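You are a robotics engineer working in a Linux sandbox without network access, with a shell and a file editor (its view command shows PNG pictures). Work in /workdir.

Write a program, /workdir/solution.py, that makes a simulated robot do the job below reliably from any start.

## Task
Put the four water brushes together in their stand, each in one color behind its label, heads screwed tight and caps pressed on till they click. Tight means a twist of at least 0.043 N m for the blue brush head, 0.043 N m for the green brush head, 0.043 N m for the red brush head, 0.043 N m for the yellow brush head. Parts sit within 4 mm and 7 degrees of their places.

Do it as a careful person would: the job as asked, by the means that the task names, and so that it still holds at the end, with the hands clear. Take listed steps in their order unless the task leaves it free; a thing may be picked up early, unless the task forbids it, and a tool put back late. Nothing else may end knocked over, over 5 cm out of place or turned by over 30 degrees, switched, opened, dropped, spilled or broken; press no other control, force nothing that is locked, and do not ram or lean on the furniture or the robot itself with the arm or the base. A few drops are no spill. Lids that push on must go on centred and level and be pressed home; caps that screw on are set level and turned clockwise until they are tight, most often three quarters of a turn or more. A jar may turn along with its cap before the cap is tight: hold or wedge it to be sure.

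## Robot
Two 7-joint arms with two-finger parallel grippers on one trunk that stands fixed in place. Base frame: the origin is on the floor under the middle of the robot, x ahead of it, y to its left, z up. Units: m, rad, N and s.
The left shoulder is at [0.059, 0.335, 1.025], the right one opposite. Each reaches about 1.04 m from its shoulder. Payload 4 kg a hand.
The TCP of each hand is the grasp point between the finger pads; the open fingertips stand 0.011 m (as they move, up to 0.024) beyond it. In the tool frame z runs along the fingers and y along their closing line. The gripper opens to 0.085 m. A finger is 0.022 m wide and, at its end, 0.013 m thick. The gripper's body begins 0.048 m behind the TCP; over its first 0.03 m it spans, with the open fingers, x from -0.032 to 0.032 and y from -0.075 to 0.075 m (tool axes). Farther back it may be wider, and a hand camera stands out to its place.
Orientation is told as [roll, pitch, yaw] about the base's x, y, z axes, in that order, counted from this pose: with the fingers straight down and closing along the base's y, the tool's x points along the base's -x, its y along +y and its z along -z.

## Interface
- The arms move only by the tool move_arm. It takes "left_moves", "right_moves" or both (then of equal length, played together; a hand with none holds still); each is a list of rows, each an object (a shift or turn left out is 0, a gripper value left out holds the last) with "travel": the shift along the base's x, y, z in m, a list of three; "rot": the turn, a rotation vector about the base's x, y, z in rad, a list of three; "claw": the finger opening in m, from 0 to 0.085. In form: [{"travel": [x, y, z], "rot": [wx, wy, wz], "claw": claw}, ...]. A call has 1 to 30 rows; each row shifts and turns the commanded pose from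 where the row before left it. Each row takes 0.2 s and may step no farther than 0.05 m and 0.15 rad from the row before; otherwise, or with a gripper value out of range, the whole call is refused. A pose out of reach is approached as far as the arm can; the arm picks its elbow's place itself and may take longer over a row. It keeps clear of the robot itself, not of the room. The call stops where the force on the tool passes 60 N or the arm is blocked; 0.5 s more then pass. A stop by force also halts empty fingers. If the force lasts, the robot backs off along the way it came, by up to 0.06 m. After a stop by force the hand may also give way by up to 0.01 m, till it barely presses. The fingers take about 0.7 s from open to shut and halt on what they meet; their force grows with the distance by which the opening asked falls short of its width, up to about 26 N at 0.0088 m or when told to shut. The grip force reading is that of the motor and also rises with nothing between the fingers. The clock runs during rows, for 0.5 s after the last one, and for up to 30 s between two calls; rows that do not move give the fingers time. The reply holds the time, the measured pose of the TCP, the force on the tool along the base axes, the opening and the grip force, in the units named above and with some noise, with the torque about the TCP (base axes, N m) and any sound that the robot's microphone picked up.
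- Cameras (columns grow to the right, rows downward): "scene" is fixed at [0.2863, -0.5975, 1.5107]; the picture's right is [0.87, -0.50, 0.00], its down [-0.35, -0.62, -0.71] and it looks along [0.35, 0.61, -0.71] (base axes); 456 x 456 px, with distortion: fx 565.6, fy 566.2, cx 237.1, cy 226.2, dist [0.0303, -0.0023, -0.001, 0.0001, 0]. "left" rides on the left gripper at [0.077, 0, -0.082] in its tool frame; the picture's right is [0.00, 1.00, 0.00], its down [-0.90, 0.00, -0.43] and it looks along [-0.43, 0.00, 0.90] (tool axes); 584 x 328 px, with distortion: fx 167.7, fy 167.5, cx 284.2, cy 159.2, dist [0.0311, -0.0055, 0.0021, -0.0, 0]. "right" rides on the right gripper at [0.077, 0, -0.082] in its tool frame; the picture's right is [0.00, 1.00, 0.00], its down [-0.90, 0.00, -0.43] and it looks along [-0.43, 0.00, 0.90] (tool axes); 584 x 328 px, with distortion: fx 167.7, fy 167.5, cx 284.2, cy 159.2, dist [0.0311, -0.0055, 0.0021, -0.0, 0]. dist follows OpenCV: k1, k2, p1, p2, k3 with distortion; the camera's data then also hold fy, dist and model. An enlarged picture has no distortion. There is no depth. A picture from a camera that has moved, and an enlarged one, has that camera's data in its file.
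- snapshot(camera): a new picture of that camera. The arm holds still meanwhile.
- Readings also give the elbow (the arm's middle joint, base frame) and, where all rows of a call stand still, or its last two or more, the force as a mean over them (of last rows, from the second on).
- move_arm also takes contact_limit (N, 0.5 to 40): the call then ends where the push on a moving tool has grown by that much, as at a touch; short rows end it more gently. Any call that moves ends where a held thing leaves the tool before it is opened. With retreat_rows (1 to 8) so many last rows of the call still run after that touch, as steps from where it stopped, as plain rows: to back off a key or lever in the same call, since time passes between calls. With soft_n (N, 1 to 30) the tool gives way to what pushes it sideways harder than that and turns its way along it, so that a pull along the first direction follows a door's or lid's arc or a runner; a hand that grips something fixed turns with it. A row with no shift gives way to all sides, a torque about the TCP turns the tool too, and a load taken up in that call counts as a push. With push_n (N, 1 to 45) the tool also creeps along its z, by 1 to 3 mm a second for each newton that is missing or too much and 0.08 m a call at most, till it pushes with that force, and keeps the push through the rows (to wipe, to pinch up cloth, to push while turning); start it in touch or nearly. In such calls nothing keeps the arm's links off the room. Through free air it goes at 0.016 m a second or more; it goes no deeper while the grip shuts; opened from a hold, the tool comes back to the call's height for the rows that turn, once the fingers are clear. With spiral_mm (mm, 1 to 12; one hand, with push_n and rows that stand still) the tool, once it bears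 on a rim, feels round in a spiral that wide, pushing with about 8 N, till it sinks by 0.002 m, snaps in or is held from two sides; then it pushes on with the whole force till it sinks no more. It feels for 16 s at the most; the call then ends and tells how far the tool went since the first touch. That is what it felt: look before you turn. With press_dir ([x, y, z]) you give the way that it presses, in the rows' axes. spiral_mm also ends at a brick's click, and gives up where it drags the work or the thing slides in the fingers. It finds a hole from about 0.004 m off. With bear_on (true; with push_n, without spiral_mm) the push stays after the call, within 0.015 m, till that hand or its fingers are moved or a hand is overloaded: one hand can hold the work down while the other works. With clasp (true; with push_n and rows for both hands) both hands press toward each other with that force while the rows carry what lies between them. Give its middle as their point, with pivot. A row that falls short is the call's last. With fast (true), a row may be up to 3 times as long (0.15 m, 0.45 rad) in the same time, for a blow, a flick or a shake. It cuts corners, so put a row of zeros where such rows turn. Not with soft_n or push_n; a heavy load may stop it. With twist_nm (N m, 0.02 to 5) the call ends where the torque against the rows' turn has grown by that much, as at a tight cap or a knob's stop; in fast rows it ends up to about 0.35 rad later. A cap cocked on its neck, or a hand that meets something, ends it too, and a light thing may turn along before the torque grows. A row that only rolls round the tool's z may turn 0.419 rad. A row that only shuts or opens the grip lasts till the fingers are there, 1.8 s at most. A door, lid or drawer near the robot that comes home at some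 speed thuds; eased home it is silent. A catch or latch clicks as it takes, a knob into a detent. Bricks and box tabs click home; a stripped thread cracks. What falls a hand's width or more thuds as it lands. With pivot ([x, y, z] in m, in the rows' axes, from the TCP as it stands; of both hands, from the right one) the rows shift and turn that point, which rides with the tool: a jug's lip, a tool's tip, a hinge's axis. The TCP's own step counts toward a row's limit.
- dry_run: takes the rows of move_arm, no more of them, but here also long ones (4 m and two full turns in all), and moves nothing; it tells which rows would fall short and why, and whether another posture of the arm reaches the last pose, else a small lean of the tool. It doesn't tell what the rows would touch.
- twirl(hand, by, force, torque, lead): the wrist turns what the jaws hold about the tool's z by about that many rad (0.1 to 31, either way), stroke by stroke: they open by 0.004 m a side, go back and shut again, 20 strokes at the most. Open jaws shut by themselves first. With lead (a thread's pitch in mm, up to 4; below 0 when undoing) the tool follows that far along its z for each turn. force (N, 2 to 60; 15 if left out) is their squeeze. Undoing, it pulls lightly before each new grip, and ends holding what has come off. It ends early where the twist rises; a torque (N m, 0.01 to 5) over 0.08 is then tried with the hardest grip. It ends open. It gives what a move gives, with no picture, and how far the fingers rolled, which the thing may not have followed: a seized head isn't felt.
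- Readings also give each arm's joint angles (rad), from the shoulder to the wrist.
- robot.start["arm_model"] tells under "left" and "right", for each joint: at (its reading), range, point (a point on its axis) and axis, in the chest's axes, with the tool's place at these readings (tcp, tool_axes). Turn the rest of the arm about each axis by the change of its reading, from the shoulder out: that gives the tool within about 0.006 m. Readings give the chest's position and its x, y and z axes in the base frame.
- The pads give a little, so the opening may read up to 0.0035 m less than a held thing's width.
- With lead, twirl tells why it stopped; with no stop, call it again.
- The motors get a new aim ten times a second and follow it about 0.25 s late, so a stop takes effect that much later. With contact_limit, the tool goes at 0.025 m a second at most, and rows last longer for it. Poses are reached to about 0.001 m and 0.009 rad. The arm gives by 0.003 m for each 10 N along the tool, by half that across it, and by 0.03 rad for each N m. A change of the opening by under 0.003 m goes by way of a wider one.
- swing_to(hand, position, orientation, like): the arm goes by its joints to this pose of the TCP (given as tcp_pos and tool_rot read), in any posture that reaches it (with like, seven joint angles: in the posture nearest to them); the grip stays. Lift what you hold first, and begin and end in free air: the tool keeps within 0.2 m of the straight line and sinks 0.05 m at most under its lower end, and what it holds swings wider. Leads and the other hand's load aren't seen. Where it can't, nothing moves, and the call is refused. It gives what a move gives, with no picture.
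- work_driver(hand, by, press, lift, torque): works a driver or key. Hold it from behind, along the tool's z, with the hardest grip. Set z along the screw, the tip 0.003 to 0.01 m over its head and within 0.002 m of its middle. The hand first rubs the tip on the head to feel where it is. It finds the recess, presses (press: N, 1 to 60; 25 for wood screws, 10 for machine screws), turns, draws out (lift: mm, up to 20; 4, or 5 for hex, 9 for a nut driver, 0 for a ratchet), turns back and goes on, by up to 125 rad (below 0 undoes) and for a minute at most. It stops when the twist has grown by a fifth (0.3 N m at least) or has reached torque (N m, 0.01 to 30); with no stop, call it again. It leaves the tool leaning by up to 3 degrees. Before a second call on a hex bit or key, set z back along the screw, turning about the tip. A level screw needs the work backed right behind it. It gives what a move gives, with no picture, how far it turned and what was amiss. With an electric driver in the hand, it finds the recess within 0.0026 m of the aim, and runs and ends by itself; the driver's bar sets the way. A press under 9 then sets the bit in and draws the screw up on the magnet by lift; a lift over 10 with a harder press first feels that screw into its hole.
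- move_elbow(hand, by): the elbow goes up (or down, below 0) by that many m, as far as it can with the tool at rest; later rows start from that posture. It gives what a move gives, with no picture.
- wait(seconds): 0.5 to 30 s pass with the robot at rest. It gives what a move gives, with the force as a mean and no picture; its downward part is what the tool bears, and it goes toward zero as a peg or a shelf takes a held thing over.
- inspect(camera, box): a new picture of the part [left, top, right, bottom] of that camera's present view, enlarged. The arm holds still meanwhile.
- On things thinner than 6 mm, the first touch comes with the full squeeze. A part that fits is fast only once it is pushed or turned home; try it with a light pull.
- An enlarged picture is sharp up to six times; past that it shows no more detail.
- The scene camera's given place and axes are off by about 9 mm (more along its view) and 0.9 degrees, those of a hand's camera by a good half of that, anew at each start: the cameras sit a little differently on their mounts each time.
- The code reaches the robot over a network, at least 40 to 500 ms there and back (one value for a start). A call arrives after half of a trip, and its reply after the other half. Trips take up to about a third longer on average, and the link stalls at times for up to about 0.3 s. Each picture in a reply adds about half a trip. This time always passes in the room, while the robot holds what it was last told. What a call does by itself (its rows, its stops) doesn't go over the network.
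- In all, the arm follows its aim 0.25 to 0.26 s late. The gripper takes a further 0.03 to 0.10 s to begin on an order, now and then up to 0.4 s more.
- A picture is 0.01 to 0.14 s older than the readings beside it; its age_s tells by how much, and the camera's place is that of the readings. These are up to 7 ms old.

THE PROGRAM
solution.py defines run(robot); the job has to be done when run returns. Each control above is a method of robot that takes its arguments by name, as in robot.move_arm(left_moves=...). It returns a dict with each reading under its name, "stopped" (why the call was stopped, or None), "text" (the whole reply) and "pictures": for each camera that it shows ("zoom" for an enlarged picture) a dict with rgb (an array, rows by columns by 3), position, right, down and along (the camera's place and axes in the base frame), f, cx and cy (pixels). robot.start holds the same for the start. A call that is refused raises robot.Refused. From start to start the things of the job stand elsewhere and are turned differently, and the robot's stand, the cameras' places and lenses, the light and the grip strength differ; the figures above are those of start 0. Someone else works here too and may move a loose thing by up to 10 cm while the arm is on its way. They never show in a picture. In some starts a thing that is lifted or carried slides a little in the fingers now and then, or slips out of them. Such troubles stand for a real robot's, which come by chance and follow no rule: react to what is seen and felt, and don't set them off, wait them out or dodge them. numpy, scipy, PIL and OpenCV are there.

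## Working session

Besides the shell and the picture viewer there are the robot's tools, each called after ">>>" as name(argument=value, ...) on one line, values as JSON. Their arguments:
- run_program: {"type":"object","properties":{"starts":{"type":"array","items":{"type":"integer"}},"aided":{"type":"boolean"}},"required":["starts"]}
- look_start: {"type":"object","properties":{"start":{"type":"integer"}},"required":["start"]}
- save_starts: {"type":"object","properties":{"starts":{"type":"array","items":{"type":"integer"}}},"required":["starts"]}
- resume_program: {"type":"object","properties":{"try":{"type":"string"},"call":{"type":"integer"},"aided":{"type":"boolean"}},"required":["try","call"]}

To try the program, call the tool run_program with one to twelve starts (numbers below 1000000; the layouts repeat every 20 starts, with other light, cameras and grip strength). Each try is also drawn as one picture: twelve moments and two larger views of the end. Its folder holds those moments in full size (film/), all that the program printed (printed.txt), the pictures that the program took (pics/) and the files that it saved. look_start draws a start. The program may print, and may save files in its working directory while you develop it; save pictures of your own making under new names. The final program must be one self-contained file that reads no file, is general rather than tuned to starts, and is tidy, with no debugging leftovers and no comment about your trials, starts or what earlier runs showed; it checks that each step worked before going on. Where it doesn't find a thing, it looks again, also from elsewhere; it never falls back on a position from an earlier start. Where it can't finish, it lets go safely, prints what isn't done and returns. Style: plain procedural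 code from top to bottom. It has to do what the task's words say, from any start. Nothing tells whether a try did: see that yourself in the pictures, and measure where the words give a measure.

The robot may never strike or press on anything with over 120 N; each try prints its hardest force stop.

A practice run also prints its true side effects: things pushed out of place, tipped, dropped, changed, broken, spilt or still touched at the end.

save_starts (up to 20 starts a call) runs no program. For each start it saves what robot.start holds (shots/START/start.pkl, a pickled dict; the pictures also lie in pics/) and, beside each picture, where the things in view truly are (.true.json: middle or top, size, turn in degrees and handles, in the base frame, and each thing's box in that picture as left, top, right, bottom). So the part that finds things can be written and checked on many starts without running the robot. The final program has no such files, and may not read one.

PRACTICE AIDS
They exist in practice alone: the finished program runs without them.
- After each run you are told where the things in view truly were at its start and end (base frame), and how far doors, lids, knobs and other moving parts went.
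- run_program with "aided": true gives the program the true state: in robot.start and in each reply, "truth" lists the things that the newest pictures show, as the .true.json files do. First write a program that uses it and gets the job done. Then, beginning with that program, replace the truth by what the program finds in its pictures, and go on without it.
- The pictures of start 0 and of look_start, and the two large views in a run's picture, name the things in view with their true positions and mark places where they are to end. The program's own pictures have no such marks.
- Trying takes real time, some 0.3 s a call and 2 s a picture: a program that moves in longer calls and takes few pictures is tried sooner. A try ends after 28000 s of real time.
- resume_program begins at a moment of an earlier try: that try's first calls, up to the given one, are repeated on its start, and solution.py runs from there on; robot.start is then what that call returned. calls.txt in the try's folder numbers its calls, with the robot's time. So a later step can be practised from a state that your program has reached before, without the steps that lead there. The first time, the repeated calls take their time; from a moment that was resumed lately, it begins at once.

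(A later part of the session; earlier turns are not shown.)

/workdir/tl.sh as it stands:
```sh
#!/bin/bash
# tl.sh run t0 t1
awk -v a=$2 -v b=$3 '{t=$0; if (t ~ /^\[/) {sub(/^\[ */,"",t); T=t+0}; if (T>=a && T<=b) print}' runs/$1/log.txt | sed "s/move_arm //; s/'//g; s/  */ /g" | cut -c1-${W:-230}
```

```bash
cd /workdir; W=210 ./tl.sh 020_start40 885 1245 | grep -v "swing_to\|wait \[\|inspect" | cut -c1-210 | head -150
```

```text
[ 886.1] 537 [hover_over, travel] right 1 {contact_limit: 6} p [ 0.5775 -0.2204 0.8538] yaw -180 tilt -0 F [0.7, -0.4, 0.7] M [0.0, 0.01, 0.02] w 0.0307 j [0.2, 0.7, 0.0, 1.5, -0.0, 0.9, -0.2] 
[ 887.2] VIEW v072_approach_right skew [-0.8, -0.3, 0.2]
[ 887.2] # colour_share (0.0s) (1, 0.87)
[ 887.2] # fit_either_way (0.2s) (shift, [0.0, 0.1, 0.0], head blue mid [578.0, -220.2, 794.9] axis [0.0, 0.0, 1.0] floor 8.0 score 0.82 true ([0.578, -0.22, 0.792], [0.768, 0.816], 0, -90.0))
[ 890.2] 540 [fetch, close_on] right 6 {contact_limit: 4} p [ 0.578 -0.2205 0.7998] yaw -180 tilt 0 F [-0.5, 0.6, 0.3] M [0.01, 0.01, 0.0] w 0.0307 j [0.2, 0.8, 0.0, 1.5, -0.0, 0.8, -0.2] 
[ 891.3] 541 [close_on, set_opening] right 1 {} p [ 0.578 -0.2205 0.7996] yaw -180 tilt 0 F [0.4, -0.1, -0.1] M [-0.01, 0.01, -0.04] w 0.016 j [0.2, 0.8, 0.0, 1.5, -0.0, 0.8, -0.2] 
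[ 892.7] 542 [mount, fetch] right 4 {} p [ 0.5786 -0.2199 0.8299] yaw -180 tilt 0 F [-0.4, 0.3, -0.1] M [-0.02, 0.02, 0.04] w 0.016 j [0.2, 0.7, 0.0, 1.5, -0.0, 0.9, -0.2] 
[ 896.3] 544 [aim, travel] right 3 {} p [ 0.5781 -0.2205 0.9185] yaw -180 tilt 0 F [-0.1, 0.2, -0.1] M [0.03, 0.02, -0.03] w 0.016 j [0.2, 0.6, 0.0, 1.4, -0.0, 1.1, -0.2] 
[ 903.3] 547 [swing, set_opening] right 1 {} p [ 0.6385 -0.0638 0.9191] yaw -85 tilt 0 F [-0.5, 0.5, 0.1] M [0.01, 0.01, -0.02] w 0.0307 j [0.4, 0.9, -0.0, 0.9, 0.0, 1.4, 1.2] 
[ 903.3] >> blue head: it left the fingers
[ 903.3] === MOUNT head blue 1
[ 912.7] VIEW v073_check_stack_right skew [-1.4, -0.4, -0.3]
[ 912.7] # colour_share (0.0s) (4, 0.89)
[ 912.7] # fit_stand (0.1s) (True, [0.91], [627.9, 61.0, 802.0], 106.88, [0.629, 0.061, 0.781], 107.0)
[ 912.7] # locate (0.1s) (cap, blue, 1, rel, [-3.9, -2.3, 14.8], lean, [1.5, -1.4], score 0.02)
[ 912.7] # locate (0.1s) (head, blue, 1, rel, [-1.8, 3.5, -7.9], lean, [-1.7, -1.6], score 0.10)
[ 912.7] # locate (0.1s) (barrel, blue, 1, rel, [-0.8, 1.9, 2.1], lean, [-1.3, -1.3], score 0.79)
[ 928.1] VIEW v074_examine_right skew [-1.2, -0.8, -0.3]
[ 928.1] # spot_parts (0.9s) r 0.080
 head blue mid [625.0, -80.4, 786.9] axis [0.0, 0.0, 1.0] floor 0.0 score 0.71 true ([0.625, -0.08, 0.784], [0.76, 0.808], 0, -30.0)
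 cap red mid [562.2, -106.7, 766.7] axis [0.01, 1.0, 0.0] floor 0.0 score 0.55 true ([0.668, -0.28, 0.789], [0.768, 0.81], 0, -90.0)
[ 930.2] VIEW v075_examine_right skew [-1.2, -0.7, -0.4]
[ 930.2] # spot_parts (0.3s) r 0.020
 head blue mid [625.0, -80.4, 786.9] axis [0.0, 0.0, 1.0] floor 0.0 score 0.70 true ([0.625, -0.08, 0.784], [0.76, 0.808], 0, -30.0)
[ 930.2] # choose_grip (1.3s) (right, tried, 0, ([625.0, -80.4, 778.4], yaw, -90, tilt, -15, at, 18.5, open, 31.0, makeshift, False, peg, 1.0, room, 5.1))
[ 932.8] 559 [hover_over, set_opening] right 1 {} p [ 0.5926 -0.0448 0.8845] yaw 75 tilt 40 F [0.8, -0.2, 0.5] M [0.02, -0.01, 0.0] w 0.0307 j [0.2, 0.7, -0.0, 1.7, -1.0, 0.7, -1.2] 
[ 943.0] 562 [hover_over, travel] right 1 {contact_limit: 6} p [ 0.625 -0.0846 0.8475] yaw -90 tilt -15 F [-0.2, -0.3, -0.1] M [-0.01, -0.01, 0.0] w 0.0307 j [0.3, 0.8, -0.0, 1.2, -0.3, 1.0, 1.4] 
[ 944.0] VIEW v076_approach_right skew [-1.1, -0.2, 0.1]
[ 944.0] # colour_share (0.0s) (1, 0.33)
[ 944.0] >> blue head: it has been moved
[ 944.0] === MOUNT head blue 2
[ 945.2] 565 [look, travel] right 1 {} p [ 0.6244 -0.0841 0.8741] yaw -90 tilt -15 F [-0.5, 0.0, 0.0] M [0.02, -0.05, -0.01] w 0.0307 j [0.3, 0.8, -0.0, 1.2, -0.3, 1.0, 1.4] 
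[ 953.0] VIEW v077_check_stack_right skew [-1.3, -0.0, 0.3]
[ 953.0] # colour_share (0.0s) (4, 0.91)
[ 953.0] # fit_stand (0.2s) (True, [0.92], [628.6, 61.5, 802.0], 106.86, [0.629, 0.061, 0.781], 107.0)
[ 953.0] # locate (0.1s) (cap, blue, 1, rel, [0.0, 0.0, 0.0], lean, [0.0, 0.0], score 0.00)
[ 953.0] # locate (0.1s) (head, blue, 1, rel, [1.3, 6.0, -6.2], lean, [-3.5, -0.6], score 0.14)
[ 953.0] # locate (0.1s) (barrel, blue, 1, rel, [-0.1, 1.3, 1.3], lean, [-1.1, -0.3], score 0.70)
[ 971.5] 574 [look, travel] left 2 {contact_limit: 6} p [ 0.5792 -0.0993 0.895 ] yaw -75 tilt 40 F [0.2, 0.3, 1.0] M [0.02, 0.02, 0.0] w 0.033 j [0.5, 0.7, -0.0, 1.5, -1.0, 0.6, -1.5] 
[ 972.6] VIEW v078_examine_left skew [-0.7, 1.6, -0.5]
[ 972.6] # spot_parts (1.4s) r 0.080
[ 975.0] 577 [withdraw, travel] left 1 {} p [ 0.5798 -0.0991 0.919 ] yaw -75 tilt 40 F [0.0, 0.3, -1.0] M [0.0, 0.02, 0.02] w 0.033 j [0.5, 0.7, 0.0, 1.5, -0.9, 0.6, -1.6] 
[ 989.6] VIEW v079_survey_right skew [-1.2, 0.2, -0.0]
[ 989.6] # spot_parts (3.5s) r 0.180
 cap green mid [667.4, -220.0, 788.9] axis [0.0, 0.0, 1.0] floor 8.0 score 0.70 true ([0.668, -0.22, 0.789], [0.768, 0.81], 0, -90.0)
 cap yellow mid [667.5, -160.1, 788.9] axis [0.0, 0.0, 1.0] floor 8.0 score 0.73 true ([0.668, -0.16, 0.789], [0.768, 0.81], 0, -90.0)
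[ 996.4] VIEW v080_survey_right skew [-1.0, 0.2, -0.0]
[ 996.4] # spot_parts (2.4s) r 0.180
[1003.9] VIEW v081_survey_right skew [-1.3, -0.1, -0.2]
[1003.9] # spot_parts (4.4s) r 0.180
 head blue mid [625.4, -80.4, 786.9] axis [0.0, 0.0, 1.0] floor 0.0 score 0.49 true ([0.625, -0.08, 0.784], [0.76, 0.808], 0, -30.0)
 cap blue mid [662.4, -324.3, 788.9] axis [0.0, 0.0, 1.0] floor 8.0 score 0.73 true ([0.663, -0.324, 0.789], [0.768, 0.81], 0, 8.0)
 cap green mid [667.4, -220.2, 788.9] axis [0.0, 0.0, 1.0] floor 8.0 score 0.77 true ([0.668, -0.22, 0.789], [0.768, 0.81], 0, -90.0)
 cap red mid [667.5, -280.2, 788.9] axis [0.0, 0.0, 1.0] floor 8.0 score 0.78 true ([0.668, -0.28, 0.789], [0.768, 0.81], 0, -90.0)
 cap red mid [573.0, -91.9, 780.9] axis [0.0, 0.0, 1.0] floor 0.0 score 0.32 true ([0.668, -0.28, 0.789], [0.768, 0.81], 0, -90.0)
 cap yellow mid [667.6, -160.2, 788.9] axis [0.0, 0.0, 1.0] floor 8.0 score 0.73 true ([0.668, -0.16, 0.789], [0.768, 0.81], 0, -90.0)
[1022.6] 594 [look, travel] left 2 {contact_limit: 6} p [ 0.5799 -0.0996 0.8948] yaw -75 tilt 40 F [0.1, 0.0, -0.7] M [-0.01, 0.01, -0.01] w 0.033 j [0.4, 0.7, -0.0, 1.5, -1.0, 0.6, -1.6] 
[1023.6] VIEW v082_examine_left skew [-0.4, 1.5, -0.3]
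[1023.6] # spot_parts (1.2s) r 0.080
[1028.6] VIEW v083_examine_right skew [-1.1, -0.1, 0.3]
[1028.6] # spot_parts (0.5s) r 0.080
 cap blue mid [662.9, -324.1, 788.9] axis [0.0, 0.0, 1.0] floor 8.0 score 0.80 true ([0.663, -0.324, 0.789], [0.768, 0.81], 0, 8.0)
 cap red mid [667.9, -280.1, 788.9] axis [0.0, 0.0, 1.0] floor 8.0 score 0.83 true ([0.668, -0.28, 0.789], [0.768, 0.81], 0, -90.0)
[1030.2] VIEW v084_examine_right skew [-1.1, -0.0, 0.2]
[1030.2] # spot_parts (0.3s) r 0.020
 cap blue mid [663.1, -324.2, 788.9] axis [0.0, 0.0, 1.0] floor 8.0 score 0.89 true ([0.663, -0.324, 0.789], [0.768, 0.81], 0, 8.0)
[1033.9] VIEW v085_survey_right skew [-1.1, 0.3, 0.2]
[1033.9] # spot_parts (1.1s) r 0.180
 cap blue mid [663.0, -323.8, 788.9] axis [0.0, 0.0, 1.0] floor 8.0 score 0.87 true ([0.663, -0.324, 0.789], [0.768, 0.81], 0, 8.0)
 cap red mid [668.0, -279.7, 788.9] axis [0.0, 0.0, 1.0] floor 8.0 score 0.91 true ([0.668, -0.28, 0.789], [0.768, 0.81], 0, -90.0)
[1040.1] VIEW v086_survey_right skew [-1.0, -0.1, 0.1]
[1040.1] # spot_parts (1.7s) r 0.180
 cap blue mid [662.9, -324.3, 788.9] axis [0.0, 0.0, 1.0] floor 8.0 score 0.81 true ([0.663, -0.324, 0.789], [0.768, 0.81], 0, 8.0)
 cap red mid [668.0, -280.4, 788.9] axis [0.0, 0.0, 1.0] floor 8.0 score 0.91 true ([0.668, -0.28, 0.789], [0.768, 0.81], 0, -90.0)
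[1043.1] 609 [look, travel] left 2 {} p [ 0.5799 -0.099 0.949 ] yaw -75 tilt 40 F [0.7, -1.1, -0.8] M [0.03, -0.02, -0.04] w 0.033 j [0.5, 0.7, 0.0, 1.5, -0.9, 0.7, -1.7] 
[1048.0] VIEW v087_survey_left skew [-1.1, 1.3, -0.5]
[1048.0] # spot_parts (3.1s) r 0.180
 cap red mid [484.5, 419.5, 780.9] axis [0.0, 0.0, 1.0] floor 0.0 score 0.33 true ([0.668, -0.28, 0.789], [0.768, 0.81], 0, -90.0)
[1056.0] VIEW v088_survey_left skew [-0.6, 1.7, -0.7]
[1056.0] # spot_parts (0.0s) r 0.180
[1059.9] VIEW v089_survey_left skew [-0.9, 1.1, -0.4]
[1059.9] # spot_parts (2.5s) r 0.180
 cap red mid [498.6, 603.2, 766.7] axis [1.0, -0.0, 0.0] floor 0.0 score 0.36 true ([0.668, -0.28, 0.789], [0.768, 0.81], 0, -90.0)
 cap red mid [841.8, 609.6, 766.7] axis [-1.0, -0.03, 0.0] floor 0.0 score 0.39 true ([0.668, -0.28, 0.789], [0.768, 0.81], 0, -90.0)
[1059.9] >> blue head: it is not to be seen
[1059.9] === MOUNT head blue 3
[1067.5] VIEW v090_check_stack_right skew [-1.2, -0.4, -0.1]
[1067.5] # colour_share (0.0s) (4, 0.91)
[1067.5] # fit_stand (0.2s) (True, [0.92], [628.1, 60.9, 802.0], 106.86, [0.629, 0.061, 0.781], 107.0)
[1067.5] # locate (0.1s) (cap, blue, 1, rel, [0.0, 0.0, 0.0], lean, [0.0, 0.0], score 0.00)
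[1067.5] # locate (0.1s) (head, blue, 1, rel, [-1.0, 3.7, -8.0], lean, [-1.9, -1.2], score 0.11)
[1067.5] # locate (0.1s) (barrel, blue, 1, rel, [-0.3, 0.4, 0.5], lean, [-0.8, -0.2], score 0.70)
[1074.9] VIEW v091_examine_right skew [-0.9, 0.0, 0.3]
[1074.9] # spot_parts (0.5s) r 0.080
 cap blue mid [662.8, -324.2, 788.9] axis [0.0, 0.0, 1.0] floor 8.0 score 0.78 true ([0.663, -0.324, 0.789], [0.768, 0.81], 0, 8.0)
 cap red mid [667.9, -280.3, 788.9] axis [0.0, 0.0, 1.0] floor 8.0 score 0.86 true ([0.668, -0.28, 0.789], [0.768, 0.81], 0, -90.0)
[1076.6] VIEW v092_examine_right skew [-0.9, 0.0, 0.4]
[1076.6] # spot_parts (0.5s) r 0.020
 cap blue mid [663.1, -324.1, 788.9] axis [0.0, 0.0, 1.0] floor 8.0 score 0.89 true ([0.663, -0.324, 0.789], [0.768, 0.81], 0, 8.0)
[1080.1] VIEW v093_survey_right skew [-1.5, -0.3, -0.0]
[1080.1] # spot_parts (1.5s) r 0.180
 cap blue mid [662.3, -324.4, 788.9] axis [0.0, 0.0, 1.0] floor 8.0 score 0.78 true ([0.663, -0.324, 0.789], [0.768, 0.81], 0, 8.0)
 cap green mid [667.5, -220.6, 788.9] axis [0.0, 0.0, 1.0] floor 8.0 score 0.83 true ([0.668, -0.22, 0.789], [0.768, 0.81], 0, -90.0)
 cap red mid [667.4, -280.5, 788.9] axis [0.0, 0.0, 1.0] floor 8.0 score 0.81 true ([0.668, -0.28, 0.789], [0.768, 0.81], 0, -90.0)
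 cap yellow mid [674.3, -155.1, 780.9] axis [0.0, 0.0, 1.0] floor 0.0 score 0.90 true ([0.668, -0.16, 0.789], [0.768, 0.81], 0, -90.0)
[1084.7] VIEW v094_examine_right skew [-0.9, -0.0, 0.3]
[1084.7] # spot_parts (0.6s) r 0.080
 cap blue mid [662.7, -324.1, 788.9] axis [0.0, 0.0, 1.0] floor 8.0 score 0.76 true ([0.663, -0.324, 0.789], [0.768, 0.81], 0, 8.0)
 cap red mid [667.8, -280.3, 788.9] axis [0.0, 0.0, 1.0] floor 8.0 score 0.85 true ([0.668, -0.28, 0.789], [0.768, 0.81], 0, -90.0)
[1086.5] VIEW v095_examine_right skew [-0.9, -0.0, 0.3]
[1086.5] # spot_parts (0.3s) r 0.020
 cap blue mid [663.0, -324.2, 788.9] axis [0.0, 0.0, 1.0] floor 8.0 score 0.89 true ([0.663, -0.324, 0.789], [0.768, 0.81], 0, 8.0)
[1089.8] VIEW v096_survey_right skew [-1.2, -0.0, 0.2]
[1089.8] # spot_parts (4.0s) r 0.180
 head blue mid [625.3, -79.9, 786.9] axis [0.0, 0.0, 1.0] floor 0.0 score 0.74 true ([0.625, -0.08, 0.784], [0.76, 0.808], 0, -30.0)
 cap blue mid [662.3, -324.0, 788.9] axis [0.0, 0.0, 1.0] floor 8.0 score 0.76 true ([0.663, -0.324, 0.789], [0.768, 0.81], 0, 8.0)
 cap green mid [667.4, -220.0, 788.9] axis [0.0, 0.0, 1.0] floor 8.0 score 0.74 true ([0.668, -0.22, 0.789], [0.768, 0.81], 0, -90.0)
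 cap red mid [667.3, -280.0, 788.9] axis [0.0, 0.0, 1.0] floor 8.0 score 0.79 true ([0.668, -0.28, 0.789], [0.768, 0.81], 0, -90.0)
 cap yellow mid [667.5, -160.0, 788.9] axis [0.0, 0.0, 1.0] floor 8.0 score 0.76 true ([0.668, -0.16, 0.789], [0.768, 0.81], 0, -90.0)
[1097.4] VIEW v097_examine_right skew [-1.2, -0.3, 0.2]
[1097.4] # spot_parts (1.0s) r 0.080
 head blue mid [625.2, -80.2, 786.9] axis [0.0, 0.0, 1.0] floor 0.0 score 0.36 true ([0.625, -0.08, 0.784], [0.76, 0.808], 0, -30.0)
[1099.5] VIEW v098_examine_right skew [-1.2, -0.3, 0.2]
[1099.5] # spot_parts (0.3s) r 0.020
 head blue mid [625.4, -80.1, 786.9] axis [0.0, 0.0, 1.0] floor 0.0 score 0.51 true ([0.625, -0.08, 0.784], [0.76, 0.808], 0, -30.0)
[1105.1] VIEW v099_survey_right skew [-1.0, 0.5, 0.3]
[1105.1] # spot_parts (2.2s) r 0.180
 cap blue mid [662.8, -324.2, 788.9] axis [0.0, 0.0, 1.0] floor 8.0 score 0.84 true ([0.663, -0.324, 0.789], [0.768, 0.81], 0, 8.0)
 cap red mid [675.7, -274.1, 780.9] axis [0.0, 0.0, 1.0] floor 0.0 score 0.88 true ([0.668, -0.28, 0.789], [0.768, 0.81], 0, -90.0)
 cap red mid [585.2, -477.6, 766.7] axis [1.0, -0.0, 0.0] floor 0.0 score 0.38 true ([0.668, -0.28, 0.789], [0.768, 0.81], 0, -90.0)
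[1110.7] VIEW v100_survey_right skew [-1.1, -0.1, 0.1]
[1110.7] # spot_parts (0.8s) r 0.180
[1116.7] VIEW v101_survey_right skew [-1.4, -0.2, 0.1]
[1116.7] # spot_parts (6.0s) r 0.180
 cap red mid [526.5, 12.0, 766.7] axis [-1.0, 0.0, 0.0] floor 0.0 score 0.34 true ([0.668, -0.28, 0.789], [0.768, 0.81], 0, -90.0)
[1126.4] VIEW v102_survey_left skew [-0.7, 1.4, -0.6]
[1126.4] # spot_parts (0.3s) r 0.180
[1130.5] VIEW v103_survey_left skew [-0.9, 1.3, -0.8]
[1130.5] # spot_parts (0.4s) r 0.180
[1134.3] VIEW v104_survey_left skew [-1.0, 1.5, -0.4]
[1134.3] # spot_parts (2.5s) r 0.180
 cap red mid [477.4, 468.2, 766.7] axis [0.83, -0.56, 0.0] floor 0.0 score 0.35 true ([0.668, -0.28, 0.789], [0.768, 0.81], 0, -90.0)
 cap red mid [569.3, 601.5, 766.7] axis [1.0, 0.0, 0.0] floor 0.0 score 0.34 true ([0.668, -0.28, 0.789], [0.768, 0.81], 0, -90.0)
 cap red mid [842.0, 608.8, 766.7] axis [-1.0, -0.06, 0.0] floor 0.0 score 0.34 true ([0.668, -0.28, 0.789], [0.768, 0.81], 0, -90.0)
[1134.3] >> blue head: it is not to be seen
[1134.3] === MOUNT head blue 4
[1146.0] VIEW v105_check_stack_right skew [-1.3, -0.5, 0.1]
[1146.0] # colour_share (0.0s) (4, 0.92)
[1146.0] # fit_stand (0.1s) (True, [0.92], [628.4, 61.2, 802.0], 106.82, [0.629, 0.061, 0.781], 107.0)
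[1146.0] # locate (0.1s) (cap, blue, 1, rel, [-3.2, -2.5, 14.2], lean, [1.5, -1.0], score 0.02)
```

```bash
cd /workdir; W=260 ./tl.sh 020_start31 795 814; echo; W=260 ./tl.sh 020_start23 1084 1104; echo; W=200 ./tl.sh 020_start35 0 106 | cut -c1-170
```

```text
[ 795.1] 451 wait [screw, twist] right 0 {seconds: 0.5} p [0.6967 0.0217 0.8867] yaw -104 tilt -23 F [-0.5, -0.9, -0.2] M [0.0, 0.0, -0.03] w 0.0313 j [0.0, 1.2, -1.1, 0.9, 0.8, 1.2, 0.6] 
[ 796.3] 452 wait [screw, twist] right 0 {seconds: 0.5} p [0.6967 0.0217 0.8866] yaw -104 tilt -23 F [-0.4, -0.7, 0.0] M [0.01, 0.0, 0.0] w 0.0313 j [0.0, 1.2, -1.1, 0.9, 0.8, 1.2, 0.6] 
[ 797.4] 453 wait [screw, twist] right 0 {seconds: 0.5} p [0.6967 0.0217 0.8866] yaw -104 tilt -23 F [0.1, 0.9, 0.1] M [0.05, -0.01, -0.03] w 0.0313 j [0.0, 1.2, -1.1, 0.9, 0.8, 1.2, 0.6] 
[ 798.6] 454 wait [screw, twist] right 0 {seconds: 0.5} p [0.6967 0.0217 0.8867] yaw -104 tilt -23 F [0.1, 0.6, 0.4] M [-0.01, -0.02, 0.0] w 0.0313 j [0.0, 1.2, -1.1, 0.9, 0.8, 1.2, 0.6] 
[ 799.8] 455 wait [screw, twist] right 0 {seconds: 0.5} p [0.6967 0.0217 0.8866] yaw -104 tilt -23 F [-0.4, -0.5, -0.1] M [-0.02, 0.0, -0.03] w 0.0313 j [0.0, 1.2, -1.1, 0.9, 0.8, 1.2, 0.6] 
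[ 799.8] # twist (0.0s) (np.float64(-0.016), 6)
[ 800.7] 456 [let_go, set_opening] right 1 {} p [0.6967 0.0217 0.8867] yaw -104 tilt -23 F [0.2, 0.2, 0.1] M [-0.01, 0.0, -0.03] w 0.0313 j [0.0, 1.2, -1.1, 0.9, 0.8, 1.2, 0.6] 
[ 802.0] 457 [mount, let_go] right 3 {} p [0.6974 0.0223 0.9424] yaw -104 tilt -23 F [-0.3, -0.7, 0.1] M [-0.03, 0.02, 0.03] w 0.0313 j [0.1, 1.1, -1.1, 0.8, 0.7, 1.3, 0.6] 
[ 803.2] 458 wait [picture, picture] right 0 {seconds: 0.5} p [0.6974 0.0224 0.9421] yaw -104 tilt -23 F [0.6, -0.6, 0.4] M [-0.01, 0.0, 0.03] w 0.0313 j [0.1, 1.1, -1.1, 0.8, 0.7, 1.3, 0.6] 
[ 803.2] 459 inspect [picture, picture] left {camera: left, box: [161, 70, 340, 171]} 
[ 803.2] VIEW v059_check_home_left skew [-1.5, -0.0, -0.1]
[ 803.2] # colour_share (0.0s) (4, 0.85)
[ 803.2] # fit_stand (0.1s) (True, [0.87], [682.8, -2.2, 802.1], -103.65, [0.683, -0.002, 0.781], -104.0)
[ 803.2] # locate (0.1s) (head, green, 1, rel, [0.4, 1.5, -0.4], lean, [1.1, -0.6], score 0.59)
[ 803.2] === OK head green ([0.698, 0.025, 0.88], [0.854, 0.905], 0, -117.0)
[ 803.2] === MOUNT head red 0
[ 807.8] 460 swing_to [travel, swing] right 0 {} p [ 0.6598 -0.1074 0.9164] yaw -69 tilt 19 F [-0.6, -0.3, 0.0] M [0.01, -0.01, -0.04] w 0.0313 j [0.5, 0.7, -0.0, 1.3, 0.5, 1.0, 1.1] 
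[ 811.0] 461 swing_to [travel, swing] right 0 {} p [ 0.6242 -0.1006 0.9657] yaw -15 tilt 50 F [-0.6, -0.3, -0.7] M [-0.02, -0.02, -0.02] w 0.0313 j [0.7, 0.5, 0.0, 1.8, 1.3, 0.7, 1.1] 
[ 812.2] 462 wait [picture, picture] right 0 {seconds: 0.5} p [ 0.6244 -0.1009 0.9656] yaw -15 tilt 50 F [0.1, 1.2, -0.5] M [-0.02, 0.0, -0.03] w 0.0313 j [0.7, 0.5, 0.0, 1.8, 1.3, 0.7, 1.1] 
[ 812.2] 463 inspect [picture, picture] right {camera: right, box: [248, 16, 494, 154]} 
[ 812.2] VIEW v060_check_stack_right skew [-0.7, -0.1, 0.3]
[ 812.2] # colour_share (0.0s) (4, 0.96)
[ 812.2] # fit_stand (0.1s) (True, [0.96], [674.3, -11.9, 802.1], -103.65, [0.674, -0.012, 0.781], -104.0)
[ 812.2] # locate (0.1s) (cap, red, 1, rel, [-3.8, 0.1, 9.5], lean, [0.5, 1.3], score 0.03)
[ 812.2] # locate (0.1s) (head, red, 1, rel, [1.5, -4.5, -6.2], lean, [-2.7, -0.4], score 0.13)
[ 812.2] # locate (0.1s) (barrel, red, 1, rel, [1.5, -1.6, 3.1], lean, [-2.0, -0.4], score 0.67)

[1084.0] 574 wait [screw, twist] right 0 {seconds: 0.5} p [ 0.5769 -0.0796 0.8849] yaw -22 tilt -6 F [0.5, 0.5, -0.2] M [-0.03, 0.01, 0.0] w 0.0305 j [-0.0, 1.1, -1.3, 1.1, 0.9, 1.5, 1.8] 
[1085.2] 575 wait [screw, twist] right 0 {seconds: 0.5} p [ 0.5769 -0.0796 0.8849] yaw -22 tilt -6 F [-0.1, -0.3, -0.4] M [0.0, 0.0, 0.01] w 0.0305 j [-0.0, 1.1, -1.3, 1.1, 0.9, 1.5, 1.8] 
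[1085.2] # twist (0.0s) (np.float64(-0.005), 6)
[1086.1] 576 [let_go, set_opening] right 1 {} p [ 0.5769 -0.0796 0.8849] yaw -22 tilt -6 F [0.4, -0.1, -0.5] M [-0.02, -0.01, -0.04] w 0.0305 j [-0.0, 1.1, -1.3, 1.1, 0.9, 1.5, 1.8] 
[1087.4] 577 [mount, let_go] right 3 {} p [ 0.5773 -0.079 0.94 ] yaw -22 tilt -6 F [0.9, 0.2, 0.5] M [0.02, 0.04, 0.03] w 0.0305 j [-0.0, 1.1, -1.3, 1.0, 0.9, 1.6, 1.8] 
[1088.5] 578 wait [picture, picture] right 0 {seconds: 0.5} p [ 0.5774 -0.079 0.9396] yaw -22 tilt -6 F [-0.6, -1.0, -0.5] M [-0.01, -0.04, 0.02] w 0.0305 j [-0.0, 1.1, -1.3, 1.0, 0.9, 1.6, 1.8] 
[1088.5] 579 inspect [picture, picture] left {camera: left, box: [132, 28, 392, 174]} 
[1088.5] VIEW v073_check_home_left skew [0.5, -0.3, -0.7]
[1088.5] # colour_share (0.0s) (4, 0.84)
[1088.5] # fit_stand (0.1s) (True, [0.86], [555.9, 9.7, 802.0], -82.69, [0.556, 0.01, 0.781], -83.0)
[1088.5] # locate (0.1s) (head, yellow, 1, rel, [1.1, 0.9, -1.3], lean, [0.2, -0.9], score 0.65)
[1088.5] === OK head yellow ([0.575, -0.079, 0.881], [0.854, 0.907], 0, -171.0)
[1088.5] === MOUNT cap blue 0
[1093.7] 580 swing_to [travel, swing] left 0 {} p [0.4658 0.0997 0.9641] yaw -159 tilt 8 F [-0.1, 0.3, -0.7] M [0.04, 0.02, 0.0] w 0.0333 j [0.1, 0.4, 0.0, 2.0, -1.0, 1.0, 0.4] 
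[1097.5] 581 swing_to [travel, swing] left 0 {} p [0.4597 0.3802 0.9801] yaw -240 tilt 0 F [0.4, -0.3, 0.5] M [-0.01, 0.01, 0.0] w 0.0333 j [-0.1, 0.3, 0.0, 1.7, -0.0, 1.1, 1.2] 
[1101.8] 582 swing_to [travel, swing] right 0 {} p [ 0.526 -0.003 0.9921] yaw 0 tilt 40 F [0.2, 0.0, 0.6] M [0.03, -0.02, 0.04] w 0.0305 j [0.9, 0.4, 0.0, 1.8, 0.9, 0.7, 1.6] 
[1103.0] 583 wait [picture, picture] right 0 {seconds: 0.5} p [ 0.5263 -0.003 0.9919] yaw 0 tilt 40 F [0.2, 0.8, -0.4] M [0.0, 0.02, 0.01] w 0.0305 j [0.9, 0.4, 0.0, 1.8, 0.9, 0.7, 1.6] 
[1103.0] 584 inspect [picture, picture] right {camera: right, box: [204, 13, 493, 175]} 
[1103.0] VIEW v074_check_stack_right skew [0.1, 0.6, 0.1]
[1103.0] # colour_share (0.0s) (4, 0.9)
[1103.0] # fit_stand (0.1s) (True, [0.91], [556.1, 15.0, 802.0], -81.87, [0.556, 0.015, 0.781], -82.0)
[1103.0] # locate (0.1s) (cap, blue, 1, rel, [1.8, 0.1, -1.0], lean, [0.2, -0.8], score 0.01)
[1103.0] # locate (0.1s) (head, blue, 1, rel, [0.8, -0.1, 0.7], lean, [-0.6, 0.6], score 0.63)

[ 1.2] 1 [get_bearings, set_opening] left 1 {} p [0.4301 0.1627 1.1142] yaw 0 tilt -0 F [1.0, -0.5, -0.3] M [0.01, 0.02, 0.01] w 0.0338 j [0.1, 0.3, -0.4, 1.4, 0.1, 1.5, 
[ 2.3] 2 [get_bearings, set_opening] right 1 {} p [ 0.4703 -0.2726 1.0238] yaw 0 tilt -0 F [0.4, -0.1, 0.5] M [-0.02, -0.01, -0.03] w 0.0331 j [-0.6, 0.6, -1.3, 1.6, 0.6,
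[ 6.8] 3 swing_to [travel, swing] right 0 {} p [ 0.4602 -0.3799 0.9803] yaw -120 tilt -0 F [-0.7, -0.8, 0.2] M [0.03, -0.04, -0.01] w 0.0331 j [-0.1, 0.3, -0.0, 1.7, 0.0,
[ 9.0] 4 swing_to [travel, swing] left 0 {} p [0.5003 0.0499 1.0595] yaw 10 tilt 15 F [0.0, -0.5, -0.7] M [0.0, 0.02, -0.01] w 0.0338 j [0.7, 0.4, 0.0, 1.4, 0.2, 1.2, 2.2
[ 10.1] 5 wait [picture, picture] left 0 {seconds: 0.5} p [0.5001 0.0502 1.0599] yaw 10 tilt 15 F [0.4, 0.9, 0.9] M [-0.01, -0.01, 0.02] w 0.0338 j [0.7, 0.4, 0.0, 1.4, 0
[ 10.1] 6 inspect [picture, picture] left {camera: left, box: [100, 0, 406, 172]} 
[ 10.1] VIEW v001_find_stand_left skew [-0.9, 0.8, 0.0]
[ 12.8] 7 swing_to [travel, swing] left 0 {} p [ 0.6218 -0.0113 0.9292] yaw 20 tilt 35 F [0.2, -0.3, -0.2] M [-0.02, -0.04, 0.02] w 0.0338 j [0.8, 0.8, -0.0, 1.3, 0.7, 0.
[ 13.8] 8 wait [picture, picture] left 0 {seconds: 0.5} p [ 0.6218 -0.0109 0.9295] yaw 20 tilt 35 F [-1.0, 0.3, 0.2] M [-0.01, 0.02, 0.03] w 0.0338 j [0.8, 0.7, -0.0, 1.3
[ 13.8] 9 inspect [picture, picture] left {camera: left, box: [153, 27, 371, 149]} 
[ 13.8] VIEW v002_calibration_views_left skew [-1.0, 0.8, -0.1]
[ 17.9] 10 swing_to [travel, swing] left 0 {} p [0.624 0.095 0.9076] yaw -260 tilt -22 F [0.2, -0.7, 0.5] M [0.04, -0.01, 0.02] w 0.0338 j [0.2, 0.7, -0.1, 1.3, -0.4, 1.0
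[ 19.0] 11 wait [picture, picture] left 0 {seconds: 0.5} p [0.6238 0.0947 0.9074] yaw -260 tilt -22 F [0.0, 0.0, 0.2] M [-0.03, -0.03, -0.03] w 0.0338 j [0.2, 0.7, -0.1, 
[ 19.0] 12 inspect [picture, picture] left {camera: left, box: [108, 0, 462, 199]} 
[ 19.0] VIEW v003_calibration_views_left skew [-0.8, 0.5, -0.2]
[ 26.4] 13 swing_to [travel, swing] left 0 {} p [0.5468 0.0127 0.8751] yaw -190 tilt -24 F [-0.1, 0.2, 0.1] M [-0.01, 0.01, -0.01] w 0.0338 j [0.7, 0.6, 0.0, 1.7, 0.4, 0.
[ 27.4] 14 wait [picture, picture] left 0 {seconds: 0.5} p [0.5469 0.0129 0.8749] yaw -190 tilt -24 F [-0.5, 0.5, 0.3] M [0.0, 0.03, 0.02] w 0.0338 j [0.7, 0.6, 0.0, 1.7,
[ 27.4] 15 inspect [picture, picture] left {camera: left, box: [169, 34, 401, 165]} 
[ 27.4] VIEW v004_calibration_views_left skew [-0.8, 1.0, -0.1]
[ 29.7] 16 swing_to [travel, swing] left 0 {} p [0.5966 0.0156 0.9132] yaw -180 tilt -14 F [-0.3, -0.7, -0.2] M [0.0, 0.0, 0.02] w 0.0338 j [0.6, 0.7, -0.0, 1.3, 0.2, 1.0
[ 31.9] 17 swing_to [travel, swing] left 0 {} p [ 0.591 -0.004 0.9675] yaw -180 tilt -0 F [-0.3, -0.5, 0.0] M [-0.01, -0.02, -0.01] w 0.0338 j [0.6, 0.8, -0.0, 0.8, 0.0, 
[ 33.0] 18 wait [picture, picture] left 0 {seconds: 0.5} p [ 0.5909 -0.004 0.9673] yaw -180 tilt -0 F [0.0, -0.1, 0.0] M [0.01, -0.02, 0.01] w 0.0338 j [0.6, 0.8, -0.0, 0
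[ 33.0] 19 inspect [picture, picture] left {camera: left, box: [195, 49, 373, 149]} 
[ 33.0] VIEW v005_calibration_views_left skew [-0.6, 0.8, -0.4]
[ 36.3] 20 swing_to [travel, swing] left 0 {} p [0.6447 0.0308 0.9174] yaw -95 tilt 45 F [1.3, 0.0, -0.3] M [0.02, 0.01, -0.05] w 0.0338 j [0.1, 0.9, -0.0, 1.1, -0.8, 1.2
[ 37.3] 21 wait [picture, picture] left 0 {seconds: 0.5} p [0.6446 0.0306 0.9176] yaw -95 tilt 45 F [0.4, 0.8, -0.9] M [-0.01, 0.0, -0.02] w 0.0338 j [0.1, 0.9, -0.0, 1.1
[ 37.3] 22 inspect [picture, picture] left {camera: left, box: [131, 0, 414, 159]} 
[ 37.3] VIEW v006_calibration_views_left skew [-0.5, 1.3, -0.3]
[ 39.0] 23 swing_to [travel, swing] left 0 {} p [0.6409 0.1592 0.9489] yaw -90 tilt 60 F [-1.0, -0.2, -0.8] M [-0.01, 0.02, 0.01] w 0.0338 j [-0.2, 0.9, -0.0, 1.3, -1.0, 
[ 40.0] 24 wait [picture, picture] left 0 {seconds: 0.5} p [0.6412 0.1593 0.9488] yaw -90 tilt 60 F [0.8, 0.2, 0.6] M [-0.02, 0.03, -0.03] w 0.0338 j [-0.2, 0.9, -0.0, 1.
[ 40.0] 25 inspect [picture, picture] left {camera: left, box: [200, 37, 370, 133]} 
[ 40.0] VIEW v007_calibration_views_left skew [-0.5, 1.3, -0.4]
[ 43.2] 26 swing_to [travel, swing] left 0 {} p [0.6731 0.0211 1.0103] yaw -65 tilt 72 F [0.2, -0.3, 0.3] M [0.01, -0.01, -0.01] w 0.0338 j [0.1, 0.7, 0.0, 1.7, -1.8, 1.0
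[ 46.1] 27 swing_to [travel, swing] left 0 {} p [0.5786 0.0479 0.9238] yaw -40 tilt 55 F [-0.5, 0.2, 0.3] M [-0.03, 0.04, 0.09] w 0.0338 j [0.4, 0.5, 0.0, 2.2, -2.6, 0.6,
[ 47.1] 28 wait [picture, picture] left 0 {seconds: 0.5} p [0.579 0.048 0.924] yaw -40 tilt 55 F [0.1, 0.2, 0.0] M [-0.01, 0.01, 0.0] w 0.0338 j [0.4, 0.5, 0.0, 2.2, -2.6
[ 47.1] 29 inspect [picture, picture] left {camera: left, box: [220, 33, 411, 141]} 
[ 47.1] VIEW v008_calibration_views_left skew [-1.2, 1.0, -0.5]
[ 51.4] 30 swing_to [travel, swing] left 0 {} p [ 0.4748 -0.122 1.0229] yaw -155 tilt 6 F [0.7, -0.7, 0.5] M [0.06, -0.01, -0.01] w 0.0338 j [0.5, 0.5, 0.0, 1.9, -1.7, 0.
[ 54.8] 31 swing_to [travel, swing] left 0 {} p [ 0.387 -0.0888 1.0052] yaw 86 tilt -35 F [0.1, 0.3, 0.0] M [-0.04, 0.02, -0.01] w 0.0338 j [0.6, 0.4, 0.0, 1.6, -0.7, 1.0
[ 58.3] 32 swing_to [travel, swing] left 0 {} p [0.5 0.0504 1.0598] yaw 10 tilt 15 F [0.7, -0.6, 0.7] M [-0.02, 0.0, 0.03] w 0.0338 j [0.7, 0.4, -0.0, 1.4, 0.2, 1.2, 2.2]
[ 59.3] 33 wait [picture, picture] left 0 {seconds: 0.5} p [0.5001 0.0499 1.0599] yaw 10 tilt 15 F [-0.7, 0.6, 0.0] M [0.01, 0.03, -0.02] w 0.0338 j [0.7, 0.4, -0.0, 1.4,
[ 59.3] 34 inspect [picture, picture] left {camera: left, box: [101, 0, 408, 173]} 
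[ 59.3] VIEW v009_find_stand_left skew [-1.0, 0.7, -0.3]
[ 62.7] 35 swing_to [travel, swing] left 0 {} p [ 0.5236 -0.01 0.9293] yaw 20 tilt 35 F [-1.1, 0.0, -0.2] M [0.01, 0.0, -0.02] w 0.0338 j [0.9, 0.6, -0.0, 1.6, 0.8, 0.9, 
[ 63.8] 36 wait [picture, picture] left 0 {seconds: 0.5} p [ 0.5238 -0.0098 0.9297] yaw 20 tilt 35 F [0.2, -0.6, 0.0] M [0.03, 0.0, 0.02] w 0.0338 j [0.9, 0.6, -0.0, 1.6,
[ 63.8] 37 inspect [picture, picture] left {camera: left, box: [153, 27, 370, 149]} 
[ 63.8] VIEW v010_calibration_views_left skew [-1.2, 0.4, -0.3]
[ 66.4] 38 swing_to [travel, swing] left 0 {} p [0.4952 0.0734 0.8828] yaw 59 tilt 6 F [0.2, -0.3, -0.3] M [0.01, 0.01, -0.04] w 0.0338 j [0.6, 0.6, -0.1, 1.6, 0.2, 0.9, 
[ 69.0] 39 swing_to [travel, swing] left 0 {} p [0.5263 0.0967 0.908 ] yaw -260 tilt -22 F [-0.6, 0.8, 0.3] M [-0.01, -0.01, -0.03] w 0.0338 j [0.2, 0.5, -0.0, 1.7, -0.5,
[ 70.1] 40 wait [picture, picture] left 0 {seconds: 0.5} p [0.5261 0.0966 0.908 ] yaw -260 tilt -22 F [-0.1, 0.6, 0.4] M [0.03, -0.01, 0.02] w 0.0338 j [0.2, 0.5, -0.0, 1
[ 70.1] 41 inspect [picture, picture] left {camera: left, box: [108, 0, 461, 198]} 
[ 70.1] VIEW v011_calibration_views_left skew [-0.8, 1.0, 0.1]
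[ 76.0] 42 swing_to [travel, swing] left 0 {} p [0.4812 0.1354 0.8623] yaw -217 tilt -8 F [0.2, 0.2, 0.3] M [0.0, -0.03, 0.04] w 0.0338 j [0.6, 0.5, 0.0, 1.9, 0.4, 0.6, -
[ 81.9] 43 swing_to [travel, swing] left 0 {} p [0.4381 0.0162 0.8751] yaw -190 tilt -35 F [0.0, 0.4, -0.8] M [0.0, 0.01, 0.01] w 0.0338 j [0.9, 0.5, 0.0, 2.1, 1.4, 0.4, 
[ 83.0] 44 wait [picture, picture] left 0 {seconds: 0.5} p [0.4381 0.0163 0.8749] yaw -190 tilt -35 F [0.2, -0.3, 0.6] M [0.01, -0.02, 0.07] w 0.0338 j [0.9, 0.5, 0.0, 2.
[ 83.0] 45 inspect [picture, picture] left {camera: left, box: [177, 50, 388, 169]} 
[ 83.0] VIEW v012_calibration_views_left skew [-0.8, 0.5, -0.0]
[ 86.0] 46 swing_to [travel, swing] left 0 {} p [0.5281 0.0626 0.925 ] yaw -172 tilt -29 F [0.9, 0.5, 0.1] M [0.02, -0.01, 0.0] w 0.0338 j [0.8, 0.5, 0.0, 1.7, 0.7, 0.8, 
[ 88.7] 47 swing_to [travel, swing] left 0 {} p [ 0.4932 -0.0024 0.9684] yaw -180 tilt -0 F [0.3, -0.2, -0.9] M [-0.03, 0.0, -0.01] w 0.0338 j [0.7, 0.6, -0.0, 1.2, 0.0, 
[ 89.8] 48 wait [picture, picture] left 0 {seconds: 0.5} p [ 0.493 -0.0022 0.9682] yaw -180 tilt -0 F [-0.4, 0.1, -0.4] M [0.01, -0.02, 0.0] w 0.0338 j [0.7, 0.6, -0.0, 1
[ 89.8] 49 inspect [picture, picture] left {camera: left, box: [196, 49, 374, 148]} 
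[ 89.8] VIEW v013_calibration_views_left skew [-0.7, 0.6, -0.1]
[ 93.4] 50 swing_to [travel, swing] left 0 {} p [0.5464 0.0327 0.9176] yaw -95 tilt 45 F [0.9, 0.7, 0.1] M [-0.01, -0.02, 0.0] w 0.0338 j [0.1, 0.7, -0.0, 1.6, -0.9, 1.0,
[ 94.4] 51 wait [picture, picture] left 0 {seconds: 0.5} p [0.5465 0.0327 0.9177] yaw -95 tilt 45 F [0.3, -0.2, 0.8] M [0.03, 0.01, 0.01] w 0.0338 j [0.1, 0.7, -0.0, 1.6,
[ 94.4] 52 inspect [picture, picture] left {camera: left, box: [134, 0, 418, 159]} 
[ 94.4] VIEW v014_calibration_views_left skew [-0.7, 1.1, -0.4]
[ 96.2] 53 swing_to [travel, swing] left 0 {} p [0.5438 0.1613 0.9485] yaw -90 tilt 60 F [0.1, 0.0, 0.4] M [0.03, 0.0, 0.04] w 0.0338 j [-0.2, 0.7, -0.0, 1.7, -1.1, 1.3, 
[ 97.2] 54 wait [picture, picture] left 0 {seconds: 0.5} p [0.544 0.1616 0.9482] yaw -90 tilt 60 F [0.5, -0.5, 0.9] M [-0.03, -0.02, 0.0] w 0.0338 j [-0.2, 0.7, -0.0, 1.7
[ 97.2] 55 inspect [picture, picture] left {camera: left, box: [201, 38, 371, 133]} 
[ 97.2] VIEW v015_calibration_views_left skew [-0.5, 1.0, -0.3]
[ 100.7] 56 swing_to [travel, swing] left 0 {} p [0.5815 0.015 1.002 ] yaw -64 tilt 71 F [-0.5, -0.3, 0.0] M [-0.03, 0.0, 0.0] w 0.0338 j [0.1, 0.6, -0.0, 2.0, -2.0, 1.0,
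[ 104.0] 57 swing_to [travel, swing] left 0 {} p [0.4994 0.0398 0.924 ] yaw -40 tilt 55 F [-0.3, -0.7, -0.9] M [-0.01, 0.01, -0.01] w 0.0338 j [0.5, 0.5, 0.0, 2.4, -2.9, 
[ 105.0] 58 wait [picture, picture] left 0 {seconds: 0.5} p [0.4996 0.0399 0.9238] yaw -40 tilt 55 F [-0.2, 0.4, 0.1] M [0.02, 0.02, -0.01] w 0.0338 j [0.5, 0.5, 0.0, 2.4
[ 105.0] 59 inspect [picture, picture] left {camera: left, box: [208, 13, 428, 136]} 
[ 105.0] VIEW v016_calibration_views_left skew [-1.0, 1.1, -0.6]
[ 105.0] # calibrate (2.7s) (left, [2.5, -5.3, -2.5, 3.1, -0.9, -4.0, 5.2], [562.8, -3.2, 802.0], -91.06, [blue, green, red, yellow])
```

```bash
cd /workdir; cat mont.py; cat off.py; cd runs/020_start40; ls | head -5; python - <<'E'
import cv2,glob,numpy as np
fs=[glob.glob(f'v{n:03d}_*.png')[0] for n in (74,75,76,78,79,82,97,98)]
ims=[cv2.putText(cv2.imread(f),f[:22],(5,20),0,.6,(0,255,255),1) for f in fs]
cv2.imwrite('/workdir/v/a.png',np.vstack([np.hstack(ims[i:i+2]) for i in range(0,8,2)]))
E
```

```text
import cv2,sys,numpy as np
out=sys.argv[1]; cols=int(sys.argv[2]); sc=float(sys.argv[3]); fs=sys.argv[4:]
ims=[cv2.resize(cv2.imread(f),None,fx=sc,fy=sc,interpolation=cv2.INTER_CUBIC if sc>1 else cv2.INTER_AREA) for f in fs]
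H=max(i.shape[0] for i in ims); W=max(i.shape[1] for i in ims)
rows=(len(ims)+cols-1)//cols
M=np.zeros((H*rows,W*cols,3),np.uint8)
for k,(i,f) in enumerate(zip(ims,fs)):
    i=i.copy(); cv2.putText(i,'/'.join(f.split('/')[-3:])[-40:],(3,12),0,.4,(255,255,255),1)
    M[k//cols*H:k//cols*H+i.shape[0],k%cols*W:k%cols*W+i.shape[1]]=i
cv2.imwrite(out,M)
import sys,pickle,glob,numpy as np,cv2,os,copy
sys.path.insert(0,'/workdir')
import solution as S
from scipy.spatial.transform import Rotation as Rot
np.set_printoptions(precision=3,suppress=True,linewidth=220)
def load(f,state=True):
    d=pickle.load(open(f[:-4]+'.pkl','rb')); sh=dict(d['shot']); sh['rgb']=cv2.imread(f[:-4]+'.png')[...,::-1].copy()
    if state:
        for k,x in d['state'].items():
            t=getattr(S,k,{}); t.clear(); (t.extend(x.values() if isinstance(x,dict) else x) if isinstance(t,list) else t.update(x))
    for h,(p,R) in d['tools'].items(): S.READINGS[h+'_tcp_pos']=p; S.READINGS[h+'_tool_rot']=Rot.from_matrix(R@S.attitude(0,0).T).as_euler('xyz')
    v=S.make_view(d['hand'],sh,d['hands']); v['d']=d; v['rgb']=sh['rgb']; v['name']=f
    return v
def overlay(v,items,gamma=.7,scale=1):
    im=(255*(v['rgb']/255.)**gamma).astype(np.uint8); im=cv2.resize(im,None,fx=scale,fy=scale,interpolation=cv2.INTER_CUBIC)
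    for pieces,pose,col in items:
        P=[(c,S.place(pose,p)) for c,p in pieces]; px=[S.project(v,p) for _,p in P]; m=S.draw(v,pieces,pose)
        for w in (1,2):
            b,n=S.outline(m,px,w)
            for q in b@np.vstack(px):
                x,y=((q+.5)*scale-.5).round().astype(int); im[y:y+1,x:x+1]=col
    return im
def save(ims,cols,f='/workdir/v/a.png'):
    H=max(i.shape[0] for i in ims); W=max(i.shape[1] for i in ims); M=np.zeros((H*((len(ims)+cols-1)//cols),W*cols,3),np.uint8)
    for k,i in enumerate(ims): M[k//cols*H:k//cols*H+i.shape[0],k%cols*W:k%cols*W+i.shape[1]]=i
    cv2.imwrite(f,M[...,::-1])
S.ROBOT['left shoulder']=np.array([.0609,.3353,1.025]); S.ROBOT['right shoulder']=np.array([.0583,-.3351,1.025])
for h in S.SIDE: S.READINGS[h+'_width']=.03
calls.txt
film
film.png
log.txt
pics
```

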